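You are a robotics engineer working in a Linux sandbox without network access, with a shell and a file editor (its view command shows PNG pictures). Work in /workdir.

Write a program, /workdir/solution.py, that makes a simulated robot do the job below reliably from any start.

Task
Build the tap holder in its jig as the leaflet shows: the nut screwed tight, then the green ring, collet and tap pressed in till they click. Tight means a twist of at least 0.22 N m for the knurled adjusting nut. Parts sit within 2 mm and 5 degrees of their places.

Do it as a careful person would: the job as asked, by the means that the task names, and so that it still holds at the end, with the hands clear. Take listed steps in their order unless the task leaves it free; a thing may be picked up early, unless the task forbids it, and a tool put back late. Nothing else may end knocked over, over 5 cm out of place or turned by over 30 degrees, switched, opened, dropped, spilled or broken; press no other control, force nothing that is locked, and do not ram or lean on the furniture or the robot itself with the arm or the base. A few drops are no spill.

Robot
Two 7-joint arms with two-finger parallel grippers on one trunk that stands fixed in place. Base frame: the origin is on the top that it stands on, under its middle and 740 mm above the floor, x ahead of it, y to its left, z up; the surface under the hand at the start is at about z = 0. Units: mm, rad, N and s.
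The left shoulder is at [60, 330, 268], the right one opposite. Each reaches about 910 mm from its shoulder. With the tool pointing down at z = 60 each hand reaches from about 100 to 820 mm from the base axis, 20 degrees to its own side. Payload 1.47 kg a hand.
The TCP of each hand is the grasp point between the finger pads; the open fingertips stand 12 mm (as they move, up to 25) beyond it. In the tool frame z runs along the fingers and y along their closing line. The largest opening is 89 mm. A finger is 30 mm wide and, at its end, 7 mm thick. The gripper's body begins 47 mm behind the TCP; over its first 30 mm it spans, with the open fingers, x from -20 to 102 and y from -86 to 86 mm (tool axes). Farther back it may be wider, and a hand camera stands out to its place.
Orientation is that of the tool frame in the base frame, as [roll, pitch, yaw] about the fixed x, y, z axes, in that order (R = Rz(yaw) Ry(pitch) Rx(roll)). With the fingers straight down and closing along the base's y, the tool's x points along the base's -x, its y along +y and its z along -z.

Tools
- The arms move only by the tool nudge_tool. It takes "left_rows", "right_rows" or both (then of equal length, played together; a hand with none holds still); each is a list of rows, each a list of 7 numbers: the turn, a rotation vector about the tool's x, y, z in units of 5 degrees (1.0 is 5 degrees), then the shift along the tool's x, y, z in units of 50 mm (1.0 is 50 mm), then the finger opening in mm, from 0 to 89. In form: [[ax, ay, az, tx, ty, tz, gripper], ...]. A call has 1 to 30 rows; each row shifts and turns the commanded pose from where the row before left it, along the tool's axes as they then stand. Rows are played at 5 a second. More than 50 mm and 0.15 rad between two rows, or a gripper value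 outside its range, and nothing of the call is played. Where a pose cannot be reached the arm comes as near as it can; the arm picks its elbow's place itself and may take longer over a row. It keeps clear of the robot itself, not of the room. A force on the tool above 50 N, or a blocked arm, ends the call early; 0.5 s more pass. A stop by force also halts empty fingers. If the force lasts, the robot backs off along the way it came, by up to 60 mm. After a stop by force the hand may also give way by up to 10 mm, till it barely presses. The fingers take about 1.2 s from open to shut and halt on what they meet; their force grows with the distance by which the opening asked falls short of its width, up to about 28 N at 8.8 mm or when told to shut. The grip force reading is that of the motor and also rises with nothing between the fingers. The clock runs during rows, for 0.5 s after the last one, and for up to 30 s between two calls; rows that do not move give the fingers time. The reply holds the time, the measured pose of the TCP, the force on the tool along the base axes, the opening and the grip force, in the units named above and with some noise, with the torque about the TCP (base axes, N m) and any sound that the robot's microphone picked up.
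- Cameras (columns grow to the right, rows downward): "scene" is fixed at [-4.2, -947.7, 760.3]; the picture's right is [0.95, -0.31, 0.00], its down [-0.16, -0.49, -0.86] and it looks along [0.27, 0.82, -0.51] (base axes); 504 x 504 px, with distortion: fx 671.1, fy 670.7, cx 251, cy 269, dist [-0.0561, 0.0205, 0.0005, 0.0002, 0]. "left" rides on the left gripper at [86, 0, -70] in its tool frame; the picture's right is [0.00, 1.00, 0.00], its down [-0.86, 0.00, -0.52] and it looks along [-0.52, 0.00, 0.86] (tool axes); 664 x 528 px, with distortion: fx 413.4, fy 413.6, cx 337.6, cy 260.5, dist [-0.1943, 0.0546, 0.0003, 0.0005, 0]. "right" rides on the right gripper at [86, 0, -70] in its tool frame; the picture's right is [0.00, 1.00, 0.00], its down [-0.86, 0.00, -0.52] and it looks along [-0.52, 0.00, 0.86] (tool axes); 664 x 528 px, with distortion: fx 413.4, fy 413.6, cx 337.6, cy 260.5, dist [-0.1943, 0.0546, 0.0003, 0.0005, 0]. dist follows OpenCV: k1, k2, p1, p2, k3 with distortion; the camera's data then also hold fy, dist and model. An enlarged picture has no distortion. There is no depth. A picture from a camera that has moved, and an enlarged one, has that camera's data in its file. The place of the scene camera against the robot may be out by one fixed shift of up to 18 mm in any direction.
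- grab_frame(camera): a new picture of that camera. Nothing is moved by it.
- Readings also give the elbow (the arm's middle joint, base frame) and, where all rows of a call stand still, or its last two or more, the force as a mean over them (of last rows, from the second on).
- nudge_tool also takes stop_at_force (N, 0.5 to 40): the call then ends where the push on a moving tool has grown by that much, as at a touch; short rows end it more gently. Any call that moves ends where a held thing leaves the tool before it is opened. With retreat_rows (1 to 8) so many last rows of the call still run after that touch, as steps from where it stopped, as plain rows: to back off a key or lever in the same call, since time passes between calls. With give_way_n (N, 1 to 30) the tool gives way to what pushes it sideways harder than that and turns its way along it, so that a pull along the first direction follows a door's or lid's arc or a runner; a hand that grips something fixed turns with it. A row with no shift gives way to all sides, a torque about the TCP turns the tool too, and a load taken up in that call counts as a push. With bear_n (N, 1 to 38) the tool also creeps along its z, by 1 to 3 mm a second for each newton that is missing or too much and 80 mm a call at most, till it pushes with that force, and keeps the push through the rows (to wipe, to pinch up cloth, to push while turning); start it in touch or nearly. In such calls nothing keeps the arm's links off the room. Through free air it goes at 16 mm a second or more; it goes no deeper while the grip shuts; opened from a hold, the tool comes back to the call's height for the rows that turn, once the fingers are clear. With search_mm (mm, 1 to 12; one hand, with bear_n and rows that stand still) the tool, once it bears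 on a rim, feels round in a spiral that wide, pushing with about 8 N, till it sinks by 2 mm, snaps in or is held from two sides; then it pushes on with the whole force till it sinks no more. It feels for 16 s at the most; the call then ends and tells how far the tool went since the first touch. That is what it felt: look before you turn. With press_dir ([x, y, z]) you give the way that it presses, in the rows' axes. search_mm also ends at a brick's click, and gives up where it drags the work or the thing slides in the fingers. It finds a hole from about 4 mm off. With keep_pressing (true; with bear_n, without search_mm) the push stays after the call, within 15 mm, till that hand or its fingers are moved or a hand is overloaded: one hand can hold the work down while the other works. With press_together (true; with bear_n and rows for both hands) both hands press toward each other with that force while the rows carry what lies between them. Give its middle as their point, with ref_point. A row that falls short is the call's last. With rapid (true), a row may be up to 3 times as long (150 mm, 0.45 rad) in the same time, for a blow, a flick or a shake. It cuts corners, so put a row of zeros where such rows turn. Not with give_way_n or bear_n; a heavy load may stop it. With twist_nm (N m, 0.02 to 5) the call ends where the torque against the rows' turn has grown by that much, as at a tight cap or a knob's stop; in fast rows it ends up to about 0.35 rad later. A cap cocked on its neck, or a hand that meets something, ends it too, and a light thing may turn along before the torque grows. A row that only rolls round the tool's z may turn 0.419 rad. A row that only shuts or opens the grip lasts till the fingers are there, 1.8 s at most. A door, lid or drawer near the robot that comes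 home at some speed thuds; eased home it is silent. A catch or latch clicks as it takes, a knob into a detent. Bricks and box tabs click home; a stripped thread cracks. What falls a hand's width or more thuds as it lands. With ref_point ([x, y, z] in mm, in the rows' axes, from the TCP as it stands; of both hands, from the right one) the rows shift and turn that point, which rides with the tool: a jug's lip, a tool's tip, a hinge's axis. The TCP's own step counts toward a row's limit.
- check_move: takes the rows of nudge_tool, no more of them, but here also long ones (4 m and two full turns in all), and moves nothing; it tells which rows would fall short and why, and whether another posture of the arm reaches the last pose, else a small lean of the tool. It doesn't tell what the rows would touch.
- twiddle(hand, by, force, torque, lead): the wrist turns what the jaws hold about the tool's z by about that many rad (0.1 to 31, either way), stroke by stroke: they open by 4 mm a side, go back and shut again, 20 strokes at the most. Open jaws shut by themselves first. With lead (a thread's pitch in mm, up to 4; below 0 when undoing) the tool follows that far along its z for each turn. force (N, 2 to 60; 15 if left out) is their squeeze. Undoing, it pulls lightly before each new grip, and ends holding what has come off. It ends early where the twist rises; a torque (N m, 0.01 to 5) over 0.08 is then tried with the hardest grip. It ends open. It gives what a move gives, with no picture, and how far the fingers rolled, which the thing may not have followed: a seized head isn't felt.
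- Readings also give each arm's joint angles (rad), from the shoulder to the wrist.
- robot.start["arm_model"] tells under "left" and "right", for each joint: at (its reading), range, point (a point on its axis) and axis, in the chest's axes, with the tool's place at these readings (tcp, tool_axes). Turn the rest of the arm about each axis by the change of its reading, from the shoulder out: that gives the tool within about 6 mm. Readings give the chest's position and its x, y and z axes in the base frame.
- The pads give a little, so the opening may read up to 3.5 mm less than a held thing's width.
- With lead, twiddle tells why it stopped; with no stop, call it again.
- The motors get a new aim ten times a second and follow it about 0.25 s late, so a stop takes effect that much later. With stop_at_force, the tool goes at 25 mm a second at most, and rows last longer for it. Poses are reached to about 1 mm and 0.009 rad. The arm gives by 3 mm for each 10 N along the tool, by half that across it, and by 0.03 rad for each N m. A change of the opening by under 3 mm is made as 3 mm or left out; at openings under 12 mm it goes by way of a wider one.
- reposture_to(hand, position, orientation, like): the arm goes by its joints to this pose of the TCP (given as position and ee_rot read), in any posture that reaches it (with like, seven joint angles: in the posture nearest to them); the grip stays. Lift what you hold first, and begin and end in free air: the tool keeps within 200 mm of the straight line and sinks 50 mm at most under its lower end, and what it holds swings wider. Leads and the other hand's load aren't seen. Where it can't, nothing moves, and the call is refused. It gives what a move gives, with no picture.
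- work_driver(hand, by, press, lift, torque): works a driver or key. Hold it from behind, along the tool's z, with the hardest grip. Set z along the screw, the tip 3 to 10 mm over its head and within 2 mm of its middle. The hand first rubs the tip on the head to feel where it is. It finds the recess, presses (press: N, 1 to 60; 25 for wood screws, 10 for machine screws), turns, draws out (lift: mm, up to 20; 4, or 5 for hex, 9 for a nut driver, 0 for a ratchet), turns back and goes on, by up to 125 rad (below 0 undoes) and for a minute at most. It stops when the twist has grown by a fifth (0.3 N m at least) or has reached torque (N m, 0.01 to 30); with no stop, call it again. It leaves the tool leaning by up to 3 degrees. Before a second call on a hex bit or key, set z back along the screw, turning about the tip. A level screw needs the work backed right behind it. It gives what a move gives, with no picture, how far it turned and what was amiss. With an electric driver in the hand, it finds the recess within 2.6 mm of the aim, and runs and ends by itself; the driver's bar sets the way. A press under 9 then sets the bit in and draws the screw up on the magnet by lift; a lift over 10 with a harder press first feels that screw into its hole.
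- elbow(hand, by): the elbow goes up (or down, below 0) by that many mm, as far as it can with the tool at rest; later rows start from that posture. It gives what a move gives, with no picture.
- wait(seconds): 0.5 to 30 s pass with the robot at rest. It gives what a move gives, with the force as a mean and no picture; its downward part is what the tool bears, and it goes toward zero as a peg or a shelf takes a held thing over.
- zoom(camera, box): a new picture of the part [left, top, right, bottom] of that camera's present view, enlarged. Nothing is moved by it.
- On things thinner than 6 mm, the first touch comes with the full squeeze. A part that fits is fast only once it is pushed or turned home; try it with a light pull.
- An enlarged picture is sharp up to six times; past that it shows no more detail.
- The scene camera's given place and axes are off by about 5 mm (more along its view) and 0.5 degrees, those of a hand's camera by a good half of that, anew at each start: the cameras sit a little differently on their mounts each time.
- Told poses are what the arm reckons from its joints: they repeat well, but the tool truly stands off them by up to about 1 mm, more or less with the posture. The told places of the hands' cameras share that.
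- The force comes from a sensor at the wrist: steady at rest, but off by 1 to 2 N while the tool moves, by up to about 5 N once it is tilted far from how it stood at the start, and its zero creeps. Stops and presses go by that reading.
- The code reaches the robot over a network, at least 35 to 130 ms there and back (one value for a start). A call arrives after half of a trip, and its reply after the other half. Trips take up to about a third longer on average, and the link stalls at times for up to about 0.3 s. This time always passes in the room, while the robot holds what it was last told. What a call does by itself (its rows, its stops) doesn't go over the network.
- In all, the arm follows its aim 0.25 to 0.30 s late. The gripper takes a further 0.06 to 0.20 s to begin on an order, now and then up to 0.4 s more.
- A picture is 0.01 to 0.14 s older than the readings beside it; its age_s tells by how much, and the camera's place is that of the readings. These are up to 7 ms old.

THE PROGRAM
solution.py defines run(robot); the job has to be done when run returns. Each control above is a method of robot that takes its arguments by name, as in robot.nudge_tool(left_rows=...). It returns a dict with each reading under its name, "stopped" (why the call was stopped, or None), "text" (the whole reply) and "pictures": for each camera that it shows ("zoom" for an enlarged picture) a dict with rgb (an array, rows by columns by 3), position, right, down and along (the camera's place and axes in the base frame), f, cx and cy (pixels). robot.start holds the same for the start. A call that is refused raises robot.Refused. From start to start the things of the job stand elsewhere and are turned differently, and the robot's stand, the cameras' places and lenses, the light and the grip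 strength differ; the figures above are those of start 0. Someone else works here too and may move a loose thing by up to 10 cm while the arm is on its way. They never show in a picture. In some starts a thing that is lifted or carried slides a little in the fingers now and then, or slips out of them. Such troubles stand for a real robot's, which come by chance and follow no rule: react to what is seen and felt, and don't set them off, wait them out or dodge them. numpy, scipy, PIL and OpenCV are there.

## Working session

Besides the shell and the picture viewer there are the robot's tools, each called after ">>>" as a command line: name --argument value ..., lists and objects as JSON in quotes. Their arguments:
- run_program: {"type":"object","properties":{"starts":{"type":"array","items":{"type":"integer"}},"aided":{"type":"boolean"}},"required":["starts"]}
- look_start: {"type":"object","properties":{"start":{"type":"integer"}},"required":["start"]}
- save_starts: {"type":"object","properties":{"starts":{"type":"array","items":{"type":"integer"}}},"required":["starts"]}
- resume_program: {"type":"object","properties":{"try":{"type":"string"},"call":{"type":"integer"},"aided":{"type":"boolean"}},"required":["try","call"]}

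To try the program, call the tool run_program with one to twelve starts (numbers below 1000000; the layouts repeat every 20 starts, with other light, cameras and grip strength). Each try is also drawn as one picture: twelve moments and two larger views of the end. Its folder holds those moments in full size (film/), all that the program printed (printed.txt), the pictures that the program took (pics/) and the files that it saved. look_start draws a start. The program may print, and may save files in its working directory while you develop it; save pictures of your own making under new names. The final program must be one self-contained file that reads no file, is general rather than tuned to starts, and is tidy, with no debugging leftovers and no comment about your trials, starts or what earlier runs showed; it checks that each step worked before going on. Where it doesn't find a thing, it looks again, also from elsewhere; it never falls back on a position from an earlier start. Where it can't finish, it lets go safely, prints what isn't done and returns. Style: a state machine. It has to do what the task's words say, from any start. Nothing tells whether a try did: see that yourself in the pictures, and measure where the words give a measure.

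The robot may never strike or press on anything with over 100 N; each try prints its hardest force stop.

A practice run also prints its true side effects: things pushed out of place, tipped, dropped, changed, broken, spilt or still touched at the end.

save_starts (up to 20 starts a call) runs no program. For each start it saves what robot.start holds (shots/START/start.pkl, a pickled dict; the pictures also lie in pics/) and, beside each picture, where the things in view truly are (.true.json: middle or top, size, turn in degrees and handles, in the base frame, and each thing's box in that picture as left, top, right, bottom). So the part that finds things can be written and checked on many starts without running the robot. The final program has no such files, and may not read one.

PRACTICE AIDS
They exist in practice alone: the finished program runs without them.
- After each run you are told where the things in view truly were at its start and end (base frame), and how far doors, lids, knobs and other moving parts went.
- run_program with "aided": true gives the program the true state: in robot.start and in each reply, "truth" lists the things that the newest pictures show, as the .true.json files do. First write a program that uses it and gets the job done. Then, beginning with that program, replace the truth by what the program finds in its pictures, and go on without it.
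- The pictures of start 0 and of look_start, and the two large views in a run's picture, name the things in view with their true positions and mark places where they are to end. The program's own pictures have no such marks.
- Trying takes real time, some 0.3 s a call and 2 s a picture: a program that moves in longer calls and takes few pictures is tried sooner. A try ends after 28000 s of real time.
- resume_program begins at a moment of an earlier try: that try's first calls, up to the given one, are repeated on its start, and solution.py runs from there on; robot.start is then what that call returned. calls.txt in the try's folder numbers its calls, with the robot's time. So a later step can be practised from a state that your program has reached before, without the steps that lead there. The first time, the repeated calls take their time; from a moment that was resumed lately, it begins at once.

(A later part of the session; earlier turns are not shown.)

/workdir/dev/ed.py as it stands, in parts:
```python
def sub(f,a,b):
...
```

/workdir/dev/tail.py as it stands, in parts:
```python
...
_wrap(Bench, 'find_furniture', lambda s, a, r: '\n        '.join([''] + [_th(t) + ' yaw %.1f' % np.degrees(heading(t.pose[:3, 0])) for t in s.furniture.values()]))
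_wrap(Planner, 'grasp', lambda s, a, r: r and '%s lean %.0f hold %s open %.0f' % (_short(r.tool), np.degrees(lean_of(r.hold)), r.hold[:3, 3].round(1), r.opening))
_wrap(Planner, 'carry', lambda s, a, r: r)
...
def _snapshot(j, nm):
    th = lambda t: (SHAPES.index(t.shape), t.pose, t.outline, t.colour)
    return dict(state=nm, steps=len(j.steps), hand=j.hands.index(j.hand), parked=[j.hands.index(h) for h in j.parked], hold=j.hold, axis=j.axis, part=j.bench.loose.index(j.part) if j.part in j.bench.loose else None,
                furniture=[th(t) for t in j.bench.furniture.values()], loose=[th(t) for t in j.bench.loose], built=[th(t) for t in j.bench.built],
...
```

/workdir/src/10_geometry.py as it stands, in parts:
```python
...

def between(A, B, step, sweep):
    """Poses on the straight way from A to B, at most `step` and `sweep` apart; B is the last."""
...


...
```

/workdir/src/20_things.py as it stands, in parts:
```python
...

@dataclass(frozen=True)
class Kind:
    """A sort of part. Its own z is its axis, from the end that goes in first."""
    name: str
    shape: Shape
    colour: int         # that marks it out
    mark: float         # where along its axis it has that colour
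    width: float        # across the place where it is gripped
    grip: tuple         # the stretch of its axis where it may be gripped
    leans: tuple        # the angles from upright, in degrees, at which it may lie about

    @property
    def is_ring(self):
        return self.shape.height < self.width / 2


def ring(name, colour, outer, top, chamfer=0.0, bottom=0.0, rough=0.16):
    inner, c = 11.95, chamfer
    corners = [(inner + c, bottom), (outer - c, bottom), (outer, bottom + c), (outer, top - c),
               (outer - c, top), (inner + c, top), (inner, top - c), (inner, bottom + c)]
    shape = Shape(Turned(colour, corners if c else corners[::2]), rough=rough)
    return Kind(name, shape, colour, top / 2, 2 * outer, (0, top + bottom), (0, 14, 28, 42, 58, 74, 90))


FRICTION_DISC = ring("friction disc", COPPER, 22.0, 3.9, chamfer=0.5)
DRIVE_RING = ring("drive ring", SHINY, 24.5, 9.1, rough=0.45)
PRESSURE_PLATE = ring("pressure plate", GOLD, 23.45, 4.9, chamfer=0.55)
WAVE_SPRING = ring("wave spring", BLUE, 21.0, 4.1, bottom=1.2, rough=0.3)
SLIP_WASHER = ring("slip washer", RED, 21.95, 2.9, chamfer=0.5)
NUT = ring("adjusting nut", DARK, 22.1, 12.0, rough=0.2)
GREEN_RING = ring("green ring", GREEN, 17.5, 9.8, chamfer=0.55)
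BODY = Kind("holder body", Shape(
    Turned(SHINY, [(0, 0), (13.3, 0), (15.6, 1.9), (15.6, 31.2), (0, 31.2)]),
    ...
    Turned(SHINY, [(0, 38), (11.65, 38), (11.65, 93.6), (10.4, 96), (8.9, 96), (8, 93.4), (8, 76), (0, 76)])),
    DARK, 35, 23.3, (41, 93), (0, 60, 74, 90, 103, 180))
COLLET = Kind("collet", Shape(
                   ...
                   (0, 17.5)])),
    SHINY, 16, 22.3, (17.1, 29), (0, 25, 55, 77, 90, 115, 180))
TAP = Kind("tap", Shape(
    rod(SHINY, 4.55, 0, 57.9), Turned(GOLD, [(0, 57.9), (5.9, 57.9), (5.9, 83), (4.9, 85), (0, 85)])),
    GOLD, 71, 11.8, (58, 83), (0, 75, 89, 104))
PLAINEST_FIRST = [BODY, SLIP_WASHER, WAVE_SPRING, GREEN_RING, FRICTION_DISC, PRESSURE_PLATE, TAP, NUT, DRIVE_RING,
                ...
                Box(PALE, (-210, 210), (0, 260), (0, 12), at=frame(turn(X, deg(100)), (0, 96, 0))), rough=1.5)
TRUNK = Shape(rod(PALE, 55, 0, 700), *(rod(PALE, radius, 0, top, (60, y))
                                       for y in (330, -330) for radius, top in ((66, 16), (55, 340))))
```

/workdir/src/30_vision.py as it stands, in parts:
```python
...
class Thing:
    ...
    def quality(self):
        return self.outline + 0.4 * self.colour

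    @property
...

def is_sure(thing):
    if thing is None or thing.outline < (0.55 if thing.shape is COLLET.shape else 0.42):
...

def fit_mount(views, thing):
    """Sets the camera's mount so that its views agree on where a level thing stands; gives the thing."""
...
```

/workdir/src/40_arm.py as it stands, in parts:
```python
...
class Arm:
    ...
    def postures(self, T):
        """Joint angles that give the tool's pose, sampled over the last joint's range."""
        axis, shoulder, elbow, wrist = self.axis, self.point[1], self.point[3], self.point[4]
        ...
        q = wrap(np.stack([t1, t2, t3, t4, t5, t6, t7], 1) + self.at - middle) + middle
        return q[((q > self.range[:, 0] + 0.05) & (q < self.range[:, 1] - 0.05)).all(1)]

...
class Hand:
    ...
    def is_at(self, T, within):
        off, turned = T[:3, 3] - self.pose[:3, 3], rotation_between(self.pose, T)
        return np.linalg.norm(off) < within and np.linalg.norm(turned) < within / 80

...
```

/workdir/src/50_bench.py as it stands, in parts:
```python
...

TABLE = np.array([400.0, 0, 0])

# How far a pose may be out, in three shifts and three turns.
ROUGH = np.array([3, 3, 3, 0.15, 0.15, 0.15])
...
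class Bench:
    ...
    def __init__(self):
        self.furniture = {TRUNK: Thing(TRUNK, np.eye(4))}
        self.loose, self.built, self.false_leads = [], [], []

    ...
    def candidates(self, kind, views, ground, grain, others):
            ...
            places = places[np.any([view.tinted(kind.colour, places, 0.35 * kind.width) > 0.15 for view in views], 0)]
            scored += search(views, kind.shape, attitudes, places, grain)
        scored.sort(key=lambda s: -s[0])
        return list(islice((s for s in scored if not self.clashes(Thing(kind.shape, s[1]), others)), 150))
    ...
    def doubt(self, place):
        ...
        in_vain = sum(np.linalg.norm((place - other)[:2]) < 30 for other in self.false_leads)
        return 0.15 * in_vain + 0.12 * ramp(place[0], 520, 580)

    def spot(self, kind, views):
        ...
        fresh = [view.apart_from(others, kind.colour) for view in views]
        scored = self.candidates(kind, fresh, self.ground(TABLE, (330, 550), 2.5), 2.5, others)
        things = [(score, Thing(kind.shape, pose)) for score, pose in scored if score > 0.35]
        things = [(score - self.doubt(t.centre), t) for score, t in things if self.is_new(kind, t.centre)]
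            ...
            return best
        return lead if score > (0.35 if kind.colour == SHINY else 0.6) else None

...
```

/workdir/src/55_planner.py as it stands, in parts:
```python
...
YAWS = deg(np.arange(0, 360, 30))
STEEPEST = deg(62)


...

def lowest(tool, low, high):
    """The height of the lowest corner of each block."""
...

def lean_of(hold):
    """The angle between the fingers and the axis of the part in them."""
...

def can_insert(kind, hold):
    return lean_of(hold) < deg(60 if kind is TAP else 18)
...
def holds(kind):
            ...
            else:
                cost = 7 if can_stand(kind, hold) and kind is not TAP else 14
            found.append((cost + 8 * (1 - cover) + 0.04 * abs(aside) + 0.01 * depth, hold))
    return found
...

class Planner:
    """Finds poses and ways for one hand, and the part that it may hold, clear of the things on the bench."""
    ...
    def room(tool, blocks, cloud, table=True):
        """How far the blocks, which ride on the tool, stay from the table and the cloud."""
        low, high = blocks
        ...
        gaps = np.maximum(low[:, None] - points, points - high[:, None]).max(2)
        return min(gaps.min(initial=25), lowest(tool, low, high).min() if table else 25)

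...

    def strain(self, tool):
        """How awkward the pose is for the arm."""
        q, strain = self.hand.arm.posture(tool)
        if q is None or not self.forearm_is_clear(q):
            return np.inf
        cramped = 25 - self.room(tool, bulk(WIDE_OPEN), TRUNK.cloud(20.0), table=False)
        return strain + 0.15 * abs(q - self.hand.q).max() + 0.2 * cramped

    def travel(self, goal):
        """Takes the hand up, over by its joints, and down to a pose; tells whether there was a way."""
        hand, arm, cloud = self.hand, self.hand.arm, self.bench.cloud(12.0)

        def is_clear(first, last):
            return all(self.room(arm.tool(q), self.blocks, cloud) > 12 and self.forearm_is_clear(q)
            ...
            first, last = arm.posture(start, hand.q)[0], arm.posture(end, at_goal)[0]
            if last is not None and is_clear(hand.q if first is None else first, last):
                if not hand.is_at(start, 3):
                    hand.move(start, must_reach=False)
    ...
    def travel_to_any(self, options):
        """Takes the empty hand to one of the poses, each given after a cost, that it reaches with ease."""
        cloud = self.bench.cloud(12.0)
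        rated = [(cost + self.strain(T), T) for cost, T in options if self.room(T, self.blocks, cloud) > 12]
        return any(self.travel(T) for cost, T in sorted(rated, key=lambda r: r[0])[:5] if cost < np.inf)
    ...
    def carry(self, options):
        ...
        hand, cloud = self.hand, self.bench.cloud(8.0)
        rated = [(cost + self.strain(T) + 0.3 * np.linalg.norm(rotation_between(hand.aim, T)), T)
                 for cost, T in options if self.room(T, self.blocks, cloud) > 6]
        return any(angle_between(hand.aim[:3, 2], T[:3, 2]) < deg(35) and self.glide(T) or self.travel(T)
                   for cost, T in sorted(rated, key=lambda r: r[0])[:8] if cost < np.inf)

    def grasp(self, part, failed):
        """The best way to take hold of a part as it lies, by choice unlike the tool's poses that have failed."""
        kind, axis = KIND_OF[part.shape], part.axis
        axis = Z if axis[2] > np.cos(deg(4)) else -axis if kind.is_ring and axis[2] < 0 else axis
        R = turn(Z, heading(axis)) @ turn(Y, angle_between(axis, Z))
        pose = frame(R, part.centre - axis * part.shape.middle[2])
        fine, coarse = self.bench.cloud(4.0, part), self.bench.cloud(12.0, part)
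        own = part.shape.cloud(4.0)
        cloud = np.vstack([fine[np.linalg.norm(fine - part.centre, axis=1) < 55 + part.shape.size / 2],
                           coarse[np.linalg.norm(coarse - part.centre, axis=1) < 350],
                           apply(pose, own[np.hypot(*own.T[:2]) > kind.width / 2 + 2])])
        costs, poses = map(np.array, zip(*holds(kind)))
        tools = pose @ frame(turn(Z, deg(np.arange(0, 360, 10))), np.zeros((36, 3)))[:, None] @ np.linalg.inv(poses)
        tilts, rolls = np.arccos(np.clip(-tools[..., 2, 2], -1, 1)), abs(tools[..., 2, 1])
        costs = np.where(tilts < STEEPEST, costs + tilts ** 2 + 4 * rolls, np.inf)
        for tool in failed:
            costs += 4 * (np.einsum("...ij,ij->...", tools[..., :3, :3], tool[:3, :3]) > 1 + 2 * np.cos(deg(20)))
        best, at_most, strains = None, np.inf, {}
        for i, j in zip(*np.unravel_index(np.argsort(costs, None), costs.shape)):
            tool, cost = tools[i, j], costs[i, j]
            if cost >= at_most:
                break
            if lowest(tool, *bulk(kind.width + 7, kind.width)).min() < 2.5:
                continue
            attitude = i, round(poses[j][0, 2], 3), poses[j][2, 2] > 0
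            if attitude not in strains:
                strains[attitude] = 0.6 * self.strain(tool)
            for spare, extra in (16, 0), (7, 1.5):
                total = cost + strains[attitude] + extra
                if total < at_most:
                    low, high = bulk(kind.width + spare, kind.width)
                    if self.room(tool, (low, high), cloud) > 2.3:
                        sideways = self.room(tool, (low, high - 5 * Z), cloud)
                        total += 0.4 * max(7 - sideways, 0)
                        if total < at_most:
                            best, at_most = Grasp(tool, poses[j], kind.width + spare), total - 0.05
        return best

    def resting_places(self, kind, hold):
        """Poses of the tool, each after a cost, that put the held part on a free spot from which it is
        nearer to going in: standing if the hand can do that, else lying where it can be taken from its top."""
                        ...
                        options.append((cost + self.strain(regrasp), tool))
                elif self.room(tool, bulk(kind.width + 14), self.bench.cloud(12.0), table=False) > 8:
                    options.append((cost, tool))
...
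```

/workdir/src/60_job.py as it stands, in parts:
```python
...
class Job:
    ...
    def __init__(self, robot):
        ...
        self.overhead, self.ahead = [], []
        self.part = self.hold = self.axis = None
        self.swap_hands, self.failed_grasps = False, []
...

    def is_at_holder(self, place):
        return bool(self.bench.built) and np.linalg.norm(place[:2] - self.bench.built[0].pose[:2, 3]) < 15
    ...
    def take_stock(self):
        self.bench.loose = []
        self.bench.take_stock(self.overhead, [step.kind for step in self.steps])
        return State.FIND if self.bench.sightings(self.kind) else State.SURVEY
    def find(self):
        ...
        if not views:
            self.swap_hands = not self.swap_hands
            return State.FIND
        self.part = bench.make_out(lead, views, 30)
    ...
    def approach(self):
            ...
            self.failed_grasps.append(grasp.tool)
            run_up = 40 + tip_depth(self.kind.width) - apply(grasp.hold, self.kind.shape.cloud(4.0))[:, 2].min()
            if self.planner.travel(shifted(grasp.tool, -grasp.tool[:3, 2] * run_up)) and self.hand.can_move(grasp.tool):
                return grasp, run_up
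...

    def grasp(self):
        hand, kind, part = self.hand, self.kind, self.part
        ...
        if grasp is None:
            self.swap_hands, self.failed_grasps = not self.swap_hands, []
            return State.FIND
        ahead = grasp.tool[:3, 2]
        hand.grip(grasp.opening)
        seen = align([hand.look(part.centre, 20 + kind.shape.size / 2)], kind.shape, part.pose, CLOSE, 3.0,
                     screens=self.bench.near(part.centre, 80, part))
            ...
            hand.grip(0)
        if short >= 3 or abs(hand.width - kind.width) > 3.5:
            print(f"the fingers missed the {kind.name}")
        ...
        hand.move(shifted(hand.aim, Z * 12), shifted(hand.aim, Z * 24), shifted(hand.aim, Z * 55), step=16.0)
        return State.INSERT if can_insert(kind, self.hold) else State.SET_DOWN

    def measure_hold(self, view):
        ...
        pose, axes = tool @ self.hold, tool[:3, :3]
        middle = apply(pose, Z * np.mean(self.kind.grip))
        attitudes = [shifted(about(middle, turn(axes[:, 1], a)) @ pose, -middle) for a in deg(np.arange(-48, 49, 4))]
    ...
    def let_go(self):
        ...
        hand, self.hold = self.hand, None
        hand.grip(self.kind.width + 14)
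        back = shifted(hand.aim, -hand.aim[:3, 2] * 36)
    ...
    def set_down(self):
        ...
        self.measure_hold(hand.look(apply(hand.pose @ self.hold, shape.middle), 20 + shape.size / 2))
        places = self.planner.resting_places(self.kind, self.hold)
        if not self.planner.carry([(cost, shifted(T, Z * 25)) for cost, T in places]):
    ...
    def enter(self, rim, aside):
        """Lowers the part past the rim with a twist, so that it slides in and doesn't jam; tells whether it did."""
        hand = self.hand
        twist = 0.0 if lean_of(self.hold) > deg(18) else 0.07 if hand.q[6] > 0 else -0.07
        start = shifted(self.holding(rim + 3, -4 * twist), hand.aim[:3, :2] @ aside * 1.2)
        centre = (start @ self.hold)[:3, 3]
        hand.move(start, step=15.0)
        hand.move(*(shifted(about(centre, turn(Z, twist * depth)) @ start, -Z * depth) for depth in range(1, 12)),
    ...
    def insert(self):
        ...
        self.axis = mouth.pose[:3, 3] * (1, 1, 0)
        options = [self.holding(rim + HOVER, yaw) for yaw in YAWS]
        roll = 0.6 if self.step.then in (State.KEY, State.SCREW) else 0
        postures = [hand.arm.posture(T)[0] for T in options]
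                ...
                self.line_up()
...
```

```bash
cd /workdir && rm -rf src_bak2 && cp -r src src_bak2 && python3 - <<'E'
exec(open('/workdir/dev/ed.py').read())
# ---- things
cut('20','@dataclass(frozen=True)\nclass Kind','def ring(','''@dataclass(frozen=True)
class Grip:
    """A stretch of a part's axis where it may be gripped, and its width there."""
    low: float
    high: float
    width: float

    @property
    def middle(self):
        return Z * (self.low + self.high) / 2


@dataclass(frozen=True)
class Kind:
    """A sort of part. Its own z is its axis, from the end that goes in first."""
    name: str
    shape: Shape
    colour: int         # that marks it out
    mark: float         # where along its axis it has that colour
    grips: tuple        # the first is the one to fit it by; another serves to get it out of a tight spot
    leans: tuple        # the angles from upright, in degrees, at which it may lie about

    @property
    def width(self):
        return self.grips[0].width

    @property
    def is_ring(self):
        return self.shape.height < self.width / 2


''')
sub('20','return Kind(name, shape, colour, top / 2, 2 * outer, (0, top + bottom), (0, 14, 28, 42, 58, 74, 90))','return Kind(name, shape, colour, top / 2, (Grip(0, top + bottom, 2 * outer),), (0, 14, 28, 42, 58, 74, 90))')
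sub('20','DARK, 35, 23.3, (41, 93), (0,','DARK, 35, (Grip(41, 93, 23.3), Grip(2, 30, 31.2)), (0,')
sub('20','SHINY, 16, 22.3, (17.1, 29), (0,','SHINY, 16, (Grip(17.1, 29, 22.3), Grip(2, 16, 15.6)), (0,')
sub('20','GOLD, 71, 11.8, (58, 83), (0,','GOLD, 71, (Grip(58, 83, 11.8), Grip(15, 55, 9.1)), (0,')
cut('20','TRUNK = Shape(','\0','') if 0 else None
s=open('/workdir/src/20_things.py').read(); i=s.index('TRUNK = Shape(')
open('/workdir/src/20_things.py','w').write(s[:i]+'''# The robot's fixed parts, with the room that it keeps round its arms' columns.
TRUNK = Shape(rod(PALE, 55, 0, 700), *(rod(PALE, 66, 0, 320, (60, y)) for y in (330, -330)))
''')
# ---- vision
cut('30','def is_sure(','def fit_mount','''def lead_over_chance(thing):
    """How much more of a thing's outline shows than chance would give; bare steel is easily mistaken."""
    steel = {COLLET.shape: 0.55, DRIVE_RING.shape: 0.33 + 0.27 * ramp(abs(thing.axis[2]), 0.99, 0.8)}
    return thing.outline - steel.get(thing.shape, 0.42)


def is_sure(thing):
    return thing is not None and lead_over_chance(thing) > 0 and thing.colour > (0.2 if thing.outline > 0.62 else 0.35)


''')
sub('30','''        return self.outline + 0.4 * self.colour
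''','''        return lead_over_chance(self) + 0.4 * self.colour
''')
# ---- arm
sub('40','''        return q[((q > self.range[:, 0] + 0.05) & (q < self.range[:, 1] - 0.05)).all(1)]''','''        return q[((q > self.range[:, 0] + 0.05) & (q < self.range[:, 1] - 0.05)).all(1) & (q[:, 5] > 0)]''')
sub('40','''"""Joint angles that give the tool's pose, sampled over the last joint's range."""''','''"""Joint angles that give the tool's pose with the wrist bent forward, over the last joint's range."""''')
# ---- bench
sub('50','''TABLE = np.array([400.0, 0, 0])
''','''TABLE = np.array([400.0, 0, 0])
FAR_EDGE = 600.0    # of the work area; beyond it the bench holds things of its own
''')
sub('50','self.loose, self.built, self.false_leads = [], [], []','self.loose, self.built, self.false_leads, self.bumps = [], [], [], []')
sub('50','''            scored += search(views, kind.shape, attitudes, places, grain)
''','''            unlikely = 0.15 * ramp(lean, 30, 60) if kind.is_ring else 0
            scored += [(score - unlikely, pose) for score, pose in search(views, kind.shape, attitudes, places, grain)]
''')
sub('50','''        scored = self.candidates(kind, fresh, self.ground(TABLE, (330, 550), 2.5), 2.5, others)
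''','''        ground = self.ground(TABLE, (330, 550), 2.5)
        scored = self.candidates(kind, fresh, ground[ground[:, 0] < FAR_EDGE], 2.5, others)
''')
sub('50','(0.35 if kind.colour == SHINY else 0.6)','(0.35 if kind.colour == SHINY else 0.5)')
sub('50','0.12 * ramp(place[0], 520, 580)','0.12 * ramp(place[0], FAR_EDGE - 80, FAR_EDGE - 20)')
# ---- planner
cut('55','def lowest(','def lean_of','''def least(tool, blocks, direction=Z):
    """How far in the direction the hindmost corner lies of blocks that ride on the tool."""
    along = direction @ tool[:3, :3]
    return direction @ tool[:3, 3] + np.minimum(blocks[0] * along, blocks[1] * along).sum(-1).min()


''')
cut('55','def can_insert(','class Planner','''def can_insert(kind, grip, hold):
    return grip is kind.grips[0] and lean_of(hold) < deg(60 if kind is TAP else 18)


def can_stand(kind, grip, hold):
    """Whether the part stands by itself, and the hand keeps clear of the table when it stands it there."""
    clearance = least(np.linalg.inv(hold), bulk(grip.width + 14, grip.width))
    return kind is not TAP and lean_of(hold) < STEEPEST and clearance > 3


@cache
def holds(kind, grip):
    """The ways to hold a part by a grip: their costs, and the part's poses in the tool frame."""
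    line, found = np.outer(np.linspace(grip.low, grip.high, 15), Z) - grip.middle, []
    for lean in deg([sign * a for a in LEANS for sign in (1, -1)] + [0]):
        R = turn(Y, lean) @ DOWN
        for aside, depth in grid((0, 5, -5, 10, -10), np.arange(-12, 21, 1.0 if kind.is_ring else 2.0)):
            contact = line @ R.T + (aside, 0, -depth)
            inset = np.min([15 - abs(contact[:, 0]), -contact[:, 2], contact[:, 2] + 38], 0)
            cover = min(ramp(inset, 0, 3 if kind.is_ring else 6).mean() * max((grip.high - grip.low) / 22, 1), 1)
            if cover < 0.15:
                continue
            hold = frame(R, (aside, 0, tip_depth(grip.width) - depth) - R @ grip.middle)
            if can_insert(kind, grip, hold):
                cost = abs(lean) * 4 + 0.3 * max(-least(np.linalg.inv(hold), bulk(grip.width)) - 1, 0)
            else:
                cost = (7 if can_stand(kind, grip, hold) else 14) + 3 * kind.grips.index(grip)
            found.append((cost + 8 * (1 - cover) + 0.04 * abs(aside) + 0.01 * depth, hold))
    return [np.array(column) for column in zip(*found)]


@dataclass
class Grasp:
    cost: float
    tool: np.ndarray
    grip: Grip
    hold: np.ndarray
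    opening: float


''')
sub('55','''STEEPEST = deg(62)
''','''LEANS = 12, 25, 33, 39, 45, 55, 65, 77, 90, 103, 115, 130, 145      # between fingers and part, in degrees
STEEPEST = deg(62)      # of the fingers from upright
''')
sub('55','''        """How far the blocks, which ride on the tool, stay from the table and the cloud."""''','''        """How far the blocks, which ride on the tool, stay from the cloud, the table and the back of the bench."""''')
sub('55','''        return min(gaps.min(initial=25), lowest(tool, low, high).min() if table else 25)''','''        return min(gaps.min(initial=25), least(tool, blocks) if table else 25, FAR_EDGE + 120 + least(tool, blocks, -X))''')
cut('55','    def strain(','    def travel(','''    def strain(self, tool):
        """How awkward the pose is for the arm."""
        q, strain = self.hand.arm.posture(tool)
        if q is None or not self.forearm_is_clear(q):
            return np.inf
        bumps = sum(np.linalg.norm((tool[:3, 3] - bump)[:2]) < 80 for bump in self.bench.bumps)
        return strain + 0.15 * abs(q - self.hand.q).max() + 20 * bumps

    def cramp(self, tool, blocks):
        """The cost of coming so near to the robot's fixed parts that the arm might refuse."""
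        return 0.04 * max(14 - self.room(tool, blocks, TRUNK.cloud(9.0), table=False), 0) ** 2

''')
sub('55','''rated = [(cost + self.strain(T), T) for cost, T in options if self.room(T, self.blocks, cloud) > 12]''','''rated = [(cost + self.strain(T), T) for cost, T in options if self.room(T, self.blocks, cloud) > 14]''')
sub('55','''        rated = [(cost + self.strain(T) + 0.3 * np.linalg.norm(rotation_between(hand.aim, T)), T)
                 for cost, T in options if self.room(T, self.blocks, cloud) > 6]
''','''        rated = [(cost + self.strain(T) + self.cramp(T, self.blocks) + 0.3 * angle_from(hand.aim, T), T)
                 for cost, T in options if self.room(T, self.blocks, cloud) > 6]
''')
sub('10','''def between(A, B''','''def angle_from(A, B):
    return np.linalg.norm(rotation_between(A, B))


def between(A, B''')
sub('40','''        off, turned = T[:3, 3] - self.pose[:3, 3], rotation_between(self.pose, T)
        return np.linalg.norm(off) < within and np.linalg.norm(turned) < within / 80''','''        return np.linalg.norm((T - self.pose)[:3, 3]) < within and angle_from(self.pose, T) < within / 80''')
cut('55','    def grasp(self','    def resting_places','''    def grasp(self, part, failed):
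        """The best way to take hold of a part as it lies, by choice unlike the tool's poses that have failed."""
        kind, axis, best = KIND_OF[part.shape], part.axis, None
        axis = -axis if kind.is_ring and axis[2] < 0 else axis
        axis = Z if axis[2] > np.cos(deg(7)) else axis
        R = turn(Z, heading(axis)) @ turn(Y, angle_between(axis, Z))
        pose = frame(R, part.centre - axis * part.shape.middle[2])
        fine, coarse = self.bench.cloud(4.0, part), self.bench.cloud(12.0, part)
        cloud = np.vstack([fine[np.linalg.norm(fine - part.centre, axis=1) < 55 + part.shape.size / 2],
                           coarse[np.linalg.norm(coarse - part.centre, axis=1) < 350]])
        for grip in kind.grips:
            best = self.better_grasp(best, kind, grip, pose, cloud, failed)
        return best

    def better_grasp(self, best, kind, grip, pose, cloud, failed):
        """The best grasp by this grip of a part in the pose, if that beats the best one so far."""
        own, strains = kind.shape.cloud(4.0), {}
        cloud = np.vstack([cloud, apply(pose, own[np.hypot(*own.T[:2]) > grip.width / 2 + 1])])
        costs, poses = holds(kind, grip)
        tools = pose @ frame(turn(Z, deg(np.arange(0, 360, 10))), np.zeros((36, 3)))[:, None] @ np.linalg.inv(poses)
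        tilts, rolls = np.arccos(np.clip(-tools[..., 2, 2], -1, 1)), abs(tools[..., 2, 1])
        costs = np.where(tilts < STEEPEST, costs + tilts ** 2 + 4 * rolls, np.inf)
        for tool in failed:
            costs += 5 * (np.einsum("...ij,ij->...", tools[..., :3, :3], tool[:3, :3]) > 1 + 2 * np.cos(deg(20)))
        for i, j in zip(*np.unravel_index(np.argsort(costs, None), costs.shape)):
            tool, to_beat = tools[i, j], best.cost - 0.05 if best else np.inf
            if costs[i, j] >= to_beat:
                break
            if least(tool, bulk(grip.width + 7, grip.width)) < 2.5:
                continue
            attitude = i, round(poses[j][0, 2], 3), poses[j][2, 2] > 0
            if attitude not in strains:
                strains[attitude] = 0.6 * self.strain(tool)
            for spare, extra in (7, 1.5), (16, 0):
                cost, (low, high) = costs[i, j] + strains[attitude] + extra, bulk(grip.width + spare, grip.width)
                if cost < to_beat:
                    if self.room(tool, (low, high), cloud) < 2.3:
                        break
                    cost += 0.4 * max(7 - self.room(tool, (low, high - 5 * Z), cloud), 0)
                    cost += self.cramp(tool, (low, high))
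                    if cost < to_beat:
                        best, to_beat = Grasp(cost, tool, grip, poses[j], grip.width + spare), cost
        return best

''')
sub('55','def resting_places(self, kind, hold):','def resting_places(self, kind, grip, hold):')
sub('55','can_stand(kind, hold) and kind is not TAP\n        lean','can_stand(kind, grip, hold)\n        lean')
sub('55','bulk(kind.width + 14), self.bench.cloud(12.0), table=False)','bulk(grip.width + 14), self.bench.cloud(12.0), table=False)')
# ---- job
sub('60','self.part = self.hold = self.axis = None','self.part = self.grip = self.hold = self.axis = None')
sub('60','''    def is_at_holder(''','''    @property
    def can_go_in(self):
        return can_insert(self.kind, self.grip, self.hold)

    def is_at_holder(''')
sub('60','        self.bench.loose = []\n','        self.bench.loose = [thing for thing in self.bench.loose if thing.outline]\n')
sub('60','''            run_up = 40 + tip_depth(self.kind.width) - apply(grasp.hold, self.kind.shape.cloud(4.0))[:, 2].min()
''','''            if self.hand.opening != grasp.opening:
                self.hand.grip(grasp.opening)
            run_up = 40 + tip_depth(grasp.grip.width) - apply(grasp.hold, self.kind.shape.cloud(4.0))[:, 2].min()
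''')
sub('60','''            self.swap_hands, self.failed_grasps = not self.swap_hands, []
''','''            self.swap_hands = not self.swap_hands
''')
sub('60','''        ahead = grasp.tool[:3, 2]
        hand.grip(grasp.opening)
''','''        ahead, self.grip = grasp.tool[:3, 2], grasp.grip
''')
sub('60','abs(hand.width - kind.width) > 3.5','abs(hand.width - self.grip.width) > 3.5')
sub('60','return State.INSERT if can_insert(kind, self.hold) else State.SET_DOWN','return State.INSERT if self.can_go_in else State.SET_DOWN')
sub('60','middle = apply(pose, Z * np.mean(self.kind.grip))','middle = apply(pose, self.grip.middle)')
sub('60','hand.grip(self.kind.width + 14)','hand.grip(self.grip.width + 14)')
sub('60','resting_places(self.kind, self.hold)','resting_places(self.kind, self.grip, self.hold)')
sub('60','if not can_insert(self.kind, self.hold):','if not self.can_go_in:')
sub('60','self.kind is TAP and can_insert(TAP, self.hold)','self.kind is TAP and self.can_go_in')
sub('60','''        hand = self.hand
        if hand.held_width is not None or self.hold is None:
''','''        hand = self.hand
        if "force" in hand.stopped:
            self.bench.bumps.append(hand.pose[:3, 3])
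        if hand.held_width is not None or self.hold is None:
''')
E
sed -i 's/hold=j.hold, axis=j.axis,/hold=j.hold, axis=j.axis, grip=j.kind.grips.index(j.grip) if j.steps and j.grip in j.kind.grips else 0,/; s/j.hold, j.axis = S\[.hold.\], S\[.axis.\];/j.hold, j.axis = S["hold"], S["axis"]; j.grip = j.kind.grips[S.get("grip", 0)];/; s/lean %.0f hold %s open %.0f/lean %.0f hold %s open %.0f w %.0f cost %.1f/; s/r.hold\[:3, 3\].round(1), r.opening))/r.hold[:3, 3].round(1), r.opening, r.grip.width, r.cost))/' dev/tail.py; grep -n "lowest" src/*; python3 dev/build.py; cat dev/ed.py
```

```text
1926 lines
def sub(f,a,b):
    import glob
    f=glob.glob('/workdir/src/%s*'%f)[0] if f.isdigit() else f
    s=open(f).read(); assert s.count(a)==1,(f,s.count(a),a); open(f,'w').write(s.replace(a,b))
def cut(f,a,z,b):
    """replace from the start of a up to (not including) z"""
    import glob
    f=glob.glob('/workdir/src/%s*'%f)[0] if f.isdigit() else f
    s=open(f).read(); assert s.count(a)==1,(f,s.count(a),a); i=s.index(a); j=s.index(z,i+1) if z else len(s); open(f,'w').write(s[:i]+b+s[j:])
```

```bash
cd /workdir && python3 - <<'E'
exec(open('/workdir/dev/ed.py').read())
sub('55','''        cloud = self.bench.cloud(12.0)
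        rated = [(cost + self.strain(T), T) for cost, T in options if self.room(T, self.blocks, cloud) > 14]''','''        cloud, blocks = self.bench.cloud(12.0), bulk(WIDE_OPEN, 0.0)
        rated = [(cost + self.strain(T), T) for cost, T in options if self.room(T, blocks, cloud) > 14]''')
sub('55','''            if last is not None and is_clear(hand.q if first is None else first, last):
''','''            reachable = all(len(arm.postures(T)) for T in (end, *between(end, goal, 50, 1)))
            if reachable and is_clear(hand.q if first is None else first, last):
''')
E
cat > dev/t_grasp.py <<'E'
exec(open('/workdir/dev/t2.py').read().split("if __name__")[0])
def short(T): return '%s z%s x%s'%(T[:3,3].round(0),T[:3,2],T[:3,0])
for a in sys.argv[1:]:
    run,call=a.split(':'); R,V,cams=rec(run)
    call=int(call) if call else max(c for c,m in R['marks'].items() if m['state']=='GRASP')
    b,S=bench_at(R,call); h=fake(R,S); part=b.loose[S['part']]; failed=[]; print(run,call,KIND_OF[part.shape].name,part.centre,part.axis)
    if h.q is None: h.q=np.zeros(7)
    for _ in range(3):
        t=time.time(); p=Planner(h,b); g=p.grasp(part,failed)
        if g is None: print('  none'); break
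        failed.append(g.tool); print('  cost %.1f lean %.0f w %.0f open %.0f'%(g.cost,np.degrees(lean_of(g.hold)),g.grip.width,g.opening),short(g.tool),'cramp %.1f strain %.1f t%.0f'%(p.cramp(g.tool,bulk(g.opening)),p.strain(g.tool),time.time()-t))
E
python3 dev/t_grasp.py 025_start72:549 025_start73:524 025_start65: 023_start40:75 2>&1 | tail -22; grep "== GRASP" runs/023_start4[07]/log.txt | head -3
```

```text
025_start72 549 collet [ 350.08 -151.3    20.39] [0.67 0.71 0.22]
  cost 23.3 lean 90 w 16 open 32 [ 339. -168.   36.] z[ 0.02  0.28 -0.96] x[-0.67 -0.71 -0.22] cramp 0.0 strain 0.6 t27
  cost 23.3 lean 90 w 16 open 32 [ 339. -168.   36.] z[ 0.02  0.28 -0.96] x[0.67 0.71 0.22] cramp 0.0 strain 0.7 t26
  cost 28.3 lean 90 w 16 open 32 [ 339. -168.   36.] z[ 0.02  0.28 -0.96] x[-0.67 -0.71 -0.22] cramp 0.0 strain 0.6 t33
025_start73 524 collet [ 135.58 -383.01   11.03] [0.99 0.14 0.01]
  cost 16.2 lean 55 w 22 open 29 [ 152. -381.   32.] z[-0.56 -0.08 -0.83] x[ 0.82  0.12 -0.56] cramp 2.4 strain 2.2 t0
  cost 16.3 lean 39 w 22 open 38 [ 159. -380.   30.] z[-0.76 -0.11 -0.64] x[-0.63 -0.09  0.77] cramp 2.0 strain 1.9 t0
  cost 21.2 lean 55 w 22 open 29 [ 152. -381.   32.] z[-0.56 -0.08 -0.83] x[ 0.82  0.12 -0.56] cramp 2.4 strain 2.2 t0
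025_start65 335 wave spring [ 180.91 -292.67   22.33] [ 0.01 -0.    1.  ]
  cost 16.9 lean 25 w 42 open 58 [ 184. -292.   42.] z[-0.42 -0.07 -0.91] x[ 0.89  0.16 -0.42] cramp 0.0 strain 2.4 t15
  cost 17.1 lean 39 w 42 open 58 [ 182. -285.   41.] z[-0.11 -0.62 -0.78] x[-0.13 -0.77  0.63] cramp 0.1 strain 1.7 t15
  cost 17.5 lean 25 w 42 open 58 [ 184. -294.   41.] z[-0.4   0.14 -0.91] x[ 0.85 -0.31 -0.42] cramp 0.0 strain 3.3 t14
Traceback (most recent call last):
  File "/workdir/dev/t_grasp.py", line 6, in <module>
    b,S=bench_at(R,call); h=fake(R,S); part=b.loose[S['part']]; failed=[]; print(run,call,KIND_OF[part.shape].name,part.centre,part.axis)
        ~~~~~~~~^^^^^^^^
  File "<string>", line 50, in bench_at
KeyError: 75
runs/023_start40/log.txt:== GRASP holder body call 76 clock 127 tries 2 real 198 cpu 38
runs/023_start47/log.txt:== GRASP holder body call 90 clock 166 tries 3 real 266 cpu 57
```

```bash
cd /workdir && python3 - <<'E'
import glob,json,numpy as np,pickle
job=('holder body','friction disc','drive ring','pressure plate','wave spring','slip washer','knurled adjusting nut','machine tap','size ring','tap collet')
for s in range(20):
    seen={}
    for f in sorted(glob.glob('/workdir/shots/%d/pics/*.true.json'%s)):
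        for t in json.load(open(f))['things']: seen[(t['name'],tuple(t['centre']))]=t
    out=[]
    for t in seen.values():
        if t['name'] in job:
            c=np.array(t['centre']); d=min(np.hypot(c[0]-60,abs(c[1])-330),np.hypot(*c[:2])+30)
            if d<185: out.append('%s %s d%.0f'%(t['name'],c.astype(int).tolist(),d))
    print(s,sum(t['name'] in job for t in seen.values()),'; '.join(out))
E
python3 - <<'E'
exec(open('/workdir/dev/t2.py').read().split("if __name__")[0])
R,V,cams=rec('025_start65'); b,S=bench_at(R,335); h=fake(R,S); h.q=np.zeros(7); p=Planner(h,b)
for d in (110,127,145,160,175,190):
    o=[]
    for lean in (0,12,17,25,33):
        T=frame(pointing_down(np.pi,deg(lean)),(60+d,-330,42)); q,s=h.arm.posture(T)
        o.append('%d: %s'%(lean,'-' if q is None else '%.1f q4 %.2f cr %.1f'%(s,q[3],p.cramp(T,bulk(58.)))))
    print(d,' | '.join(o))
E
```

```text
0 12 drive ring [227, 270, 25] d177; friction disc [218, 346, 22] d159
1 11 tap collet [204, -352, 11] d146
2 12 pressure plate [201, -319, 23] d141; wave spring [198, -395, 23] d153; knurled adjusting nut [205, -243, 26] d169
3 12 
4 12 
5 11 friction disc [206, 245, 22] d169; pressure plate [193, -218, 23] d174
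6 12 friction disc [206, 231, 22] d176; wave spring [211, -279, 23] d159
7 12 friction disc [172, 221, 22] d156; wave spring [243, -308, 23] d184
8 12 friction disc [213, 247, 22] d174
9 11 pressure plate [229, -316, 23] d170
10 10 friction disc [226, 269, 22] d177
11 12 wave spring [221, -259, 23] d176
12 12 
13 12 tap collet [206, -369, 11] d151
14 12 holder body [204, 376, 48] d151; wave spring [204, -282, 23] d152
15 12 
16 12 wave spring [178, -253, 23] d141; size ring [244, -312, 10] d185
17 12 holder body [121, 189, 48] d154
18 11 
19 12 holder body [142, 171, 48] d179
110 0: - | 12: - | 17: 8.7 q4 3.10 cr 3.6 | 25: 4.3 q4 3.05 cr 0.0 | 33: 1.4 q4 3.00 cr 0.0
127 0: - | 12: - | 17: 6.1 q4 3.10 cr 0.0 | 25: 2.6 q4 3.00 cr 0.0 | 33: 0.2 q4 2.94 cr 0.0
145 0: - | 12: 6.5 q4 3.10 cr 0.0 | 17: 4.2 q4 3.05 cr 0.0 | 25: 1.3 q4 2.96 cr 0.0 | 33: 0.1 q4 2.88 cr 0.0
160 0: - | 12: 4.8 q4 3.07 cr 0.0 | 17: 2.7 q4 3.00 cr 0.0 | 25: 0.2 q4 2.94 cr 0.0 | 33: 0.0 q4 2.83 cr 0.0
175 0: - | 12: 3.3 q4 3.02 cr 0.0 | 17: 1.4 q4 2.96 cr 0.0 | 25: 0.1 q4 2.89 cr 0.0 | 33: 0.0 q4 2.78 cr 0.0
190 0: 7.7 q4 3.11 cr 0.0 | 12: 1.8 q4 2.97 cr 0.0 | 17: 0.4 q4 2.96 cr 0.0 | 25: 0.0 q4 2.84 cr 0.0 | 33: 0.0 q4 2.73 cr 0.0
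```

```bash
cd /workdir && python3 - <<'E'
exec(open('/workdir/dev/ed.py').read())
sub('55','LEANS = 12, 25,','LEANS = 12, 18, 25,')
sub('55','lean_of(hold) < deg(60 if kind is TAP else 18)','lean_of(hold) < deg(60 if kind is TAP else 33 if kind.is_ring else 20) - 1e-6')
sub('60','twist = 0.0 if lean_of(self.hold) > deg(18) else','twist = 0.0 if self.kind is TAP and lean_of(self.hold) > deg(18) else')
sub('60','''        options = [self.holding(rim + HOVER, yaw) for yaw in YAWS]
''','''        around = self.bench.cloud(12.0)
        around = around[np.linalg.norm((around - self.axis)[:, :2], axis=1) > 35]
        roomy = [Planner.room(self.holding(self.step.seat, yaw), bulk(self.kind.width + 14), around) > 8 for yaw in YAWS]
        options = [self.holding(rim + HOVER, yaw) for yaw in YAWS[roomy & np.roll(roomy, 1) & np.roll(roomy, -1)]]
''')
sub('55',' - 1e-6','')
sub('55','33 if kind.is_ring else 20','32 if kind.is_ring else 21')
E
python3 dev/t_grasp.py 025_start65: 023_start40:76 023_start47:90 2>&1 | tail -22; python3 dev/build.py stop="job.tries>7"
```

```text
025_start65 335 wave spring [ 180.91 -292.67   22.33] [ 0.01 -0.    1.  ]
  cost 5.7 lean 25 w 42 open 58 [ 180. -293.   44.] z[-0.42 -0.07 -0.91] x[ 0.89  0.16 -0.42] cramp 0.0 strain 2.8 t2
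  cost 6.8 lean 25 w 42 open 58 [ 180. -292.   44.] z[-0.37  0.21 -0.91] x[ 0.78 -0.45 -0.42] cramp 0.1 strain 4.3 t2
  cost 7.2 lean 18 w 42 open 58 [ 178. -294.   44.] z[-0.27 -0.15 -0.95] x[ 0.82  0.48 -0.31] cramp 0.0 strain 6.3 t2
023_start40 76 holder body [489.22 120.73  23.82] [ 1.   -0.01  0.  ]
  cost 14.5 lean 90 w 23 open 39 [508. 121.  43.] z[ 0. -0. -1.] x[-1.    0.01 -0.  ] cramp 0.0 strain 0.6 t1
  cost 15.5 lean 115 w 23 open 39 [506. 121.  40.] z[ 0.43 -0.   -0.9 ] x[ 0.9  -0.01  0.43] cramp 0.0 strain 1.2 t2
  cost 15.9 lean 115 w 23 open 39 [506. 121.  40.] z[ 0.43 -0.   -0.9 ] x[-0.9   0.01 -0.43] cramp 0.0 strain 1.1 t2
023_start47 90 holder body [486.66  82.92  23.06] [ 0.97 -0.04 -0.22]
  cost 14.6 lean 103 w 23 open 39 [505.  82.  36.] z[ 0. -0. -1.] x[-1.    0.04 -0.  ] cramp 0.0 strain 0.9 t0
  cost 16.0 lean 130 w 23 open 39 [510.  82.  32.] z[ 0.45 -0.02 -0.89] x[ 0.89 -0.04  0.45] cramp 0.0 strain 1.2 t1
  cost 16.0 lean 103 w 23 open 39 [505.  76.  35.] z[ 0.03  0.33 -0.94] x[-0.99  0.12  0.01] cramp 0.0 strain 0.8 t1
1931 lines
```

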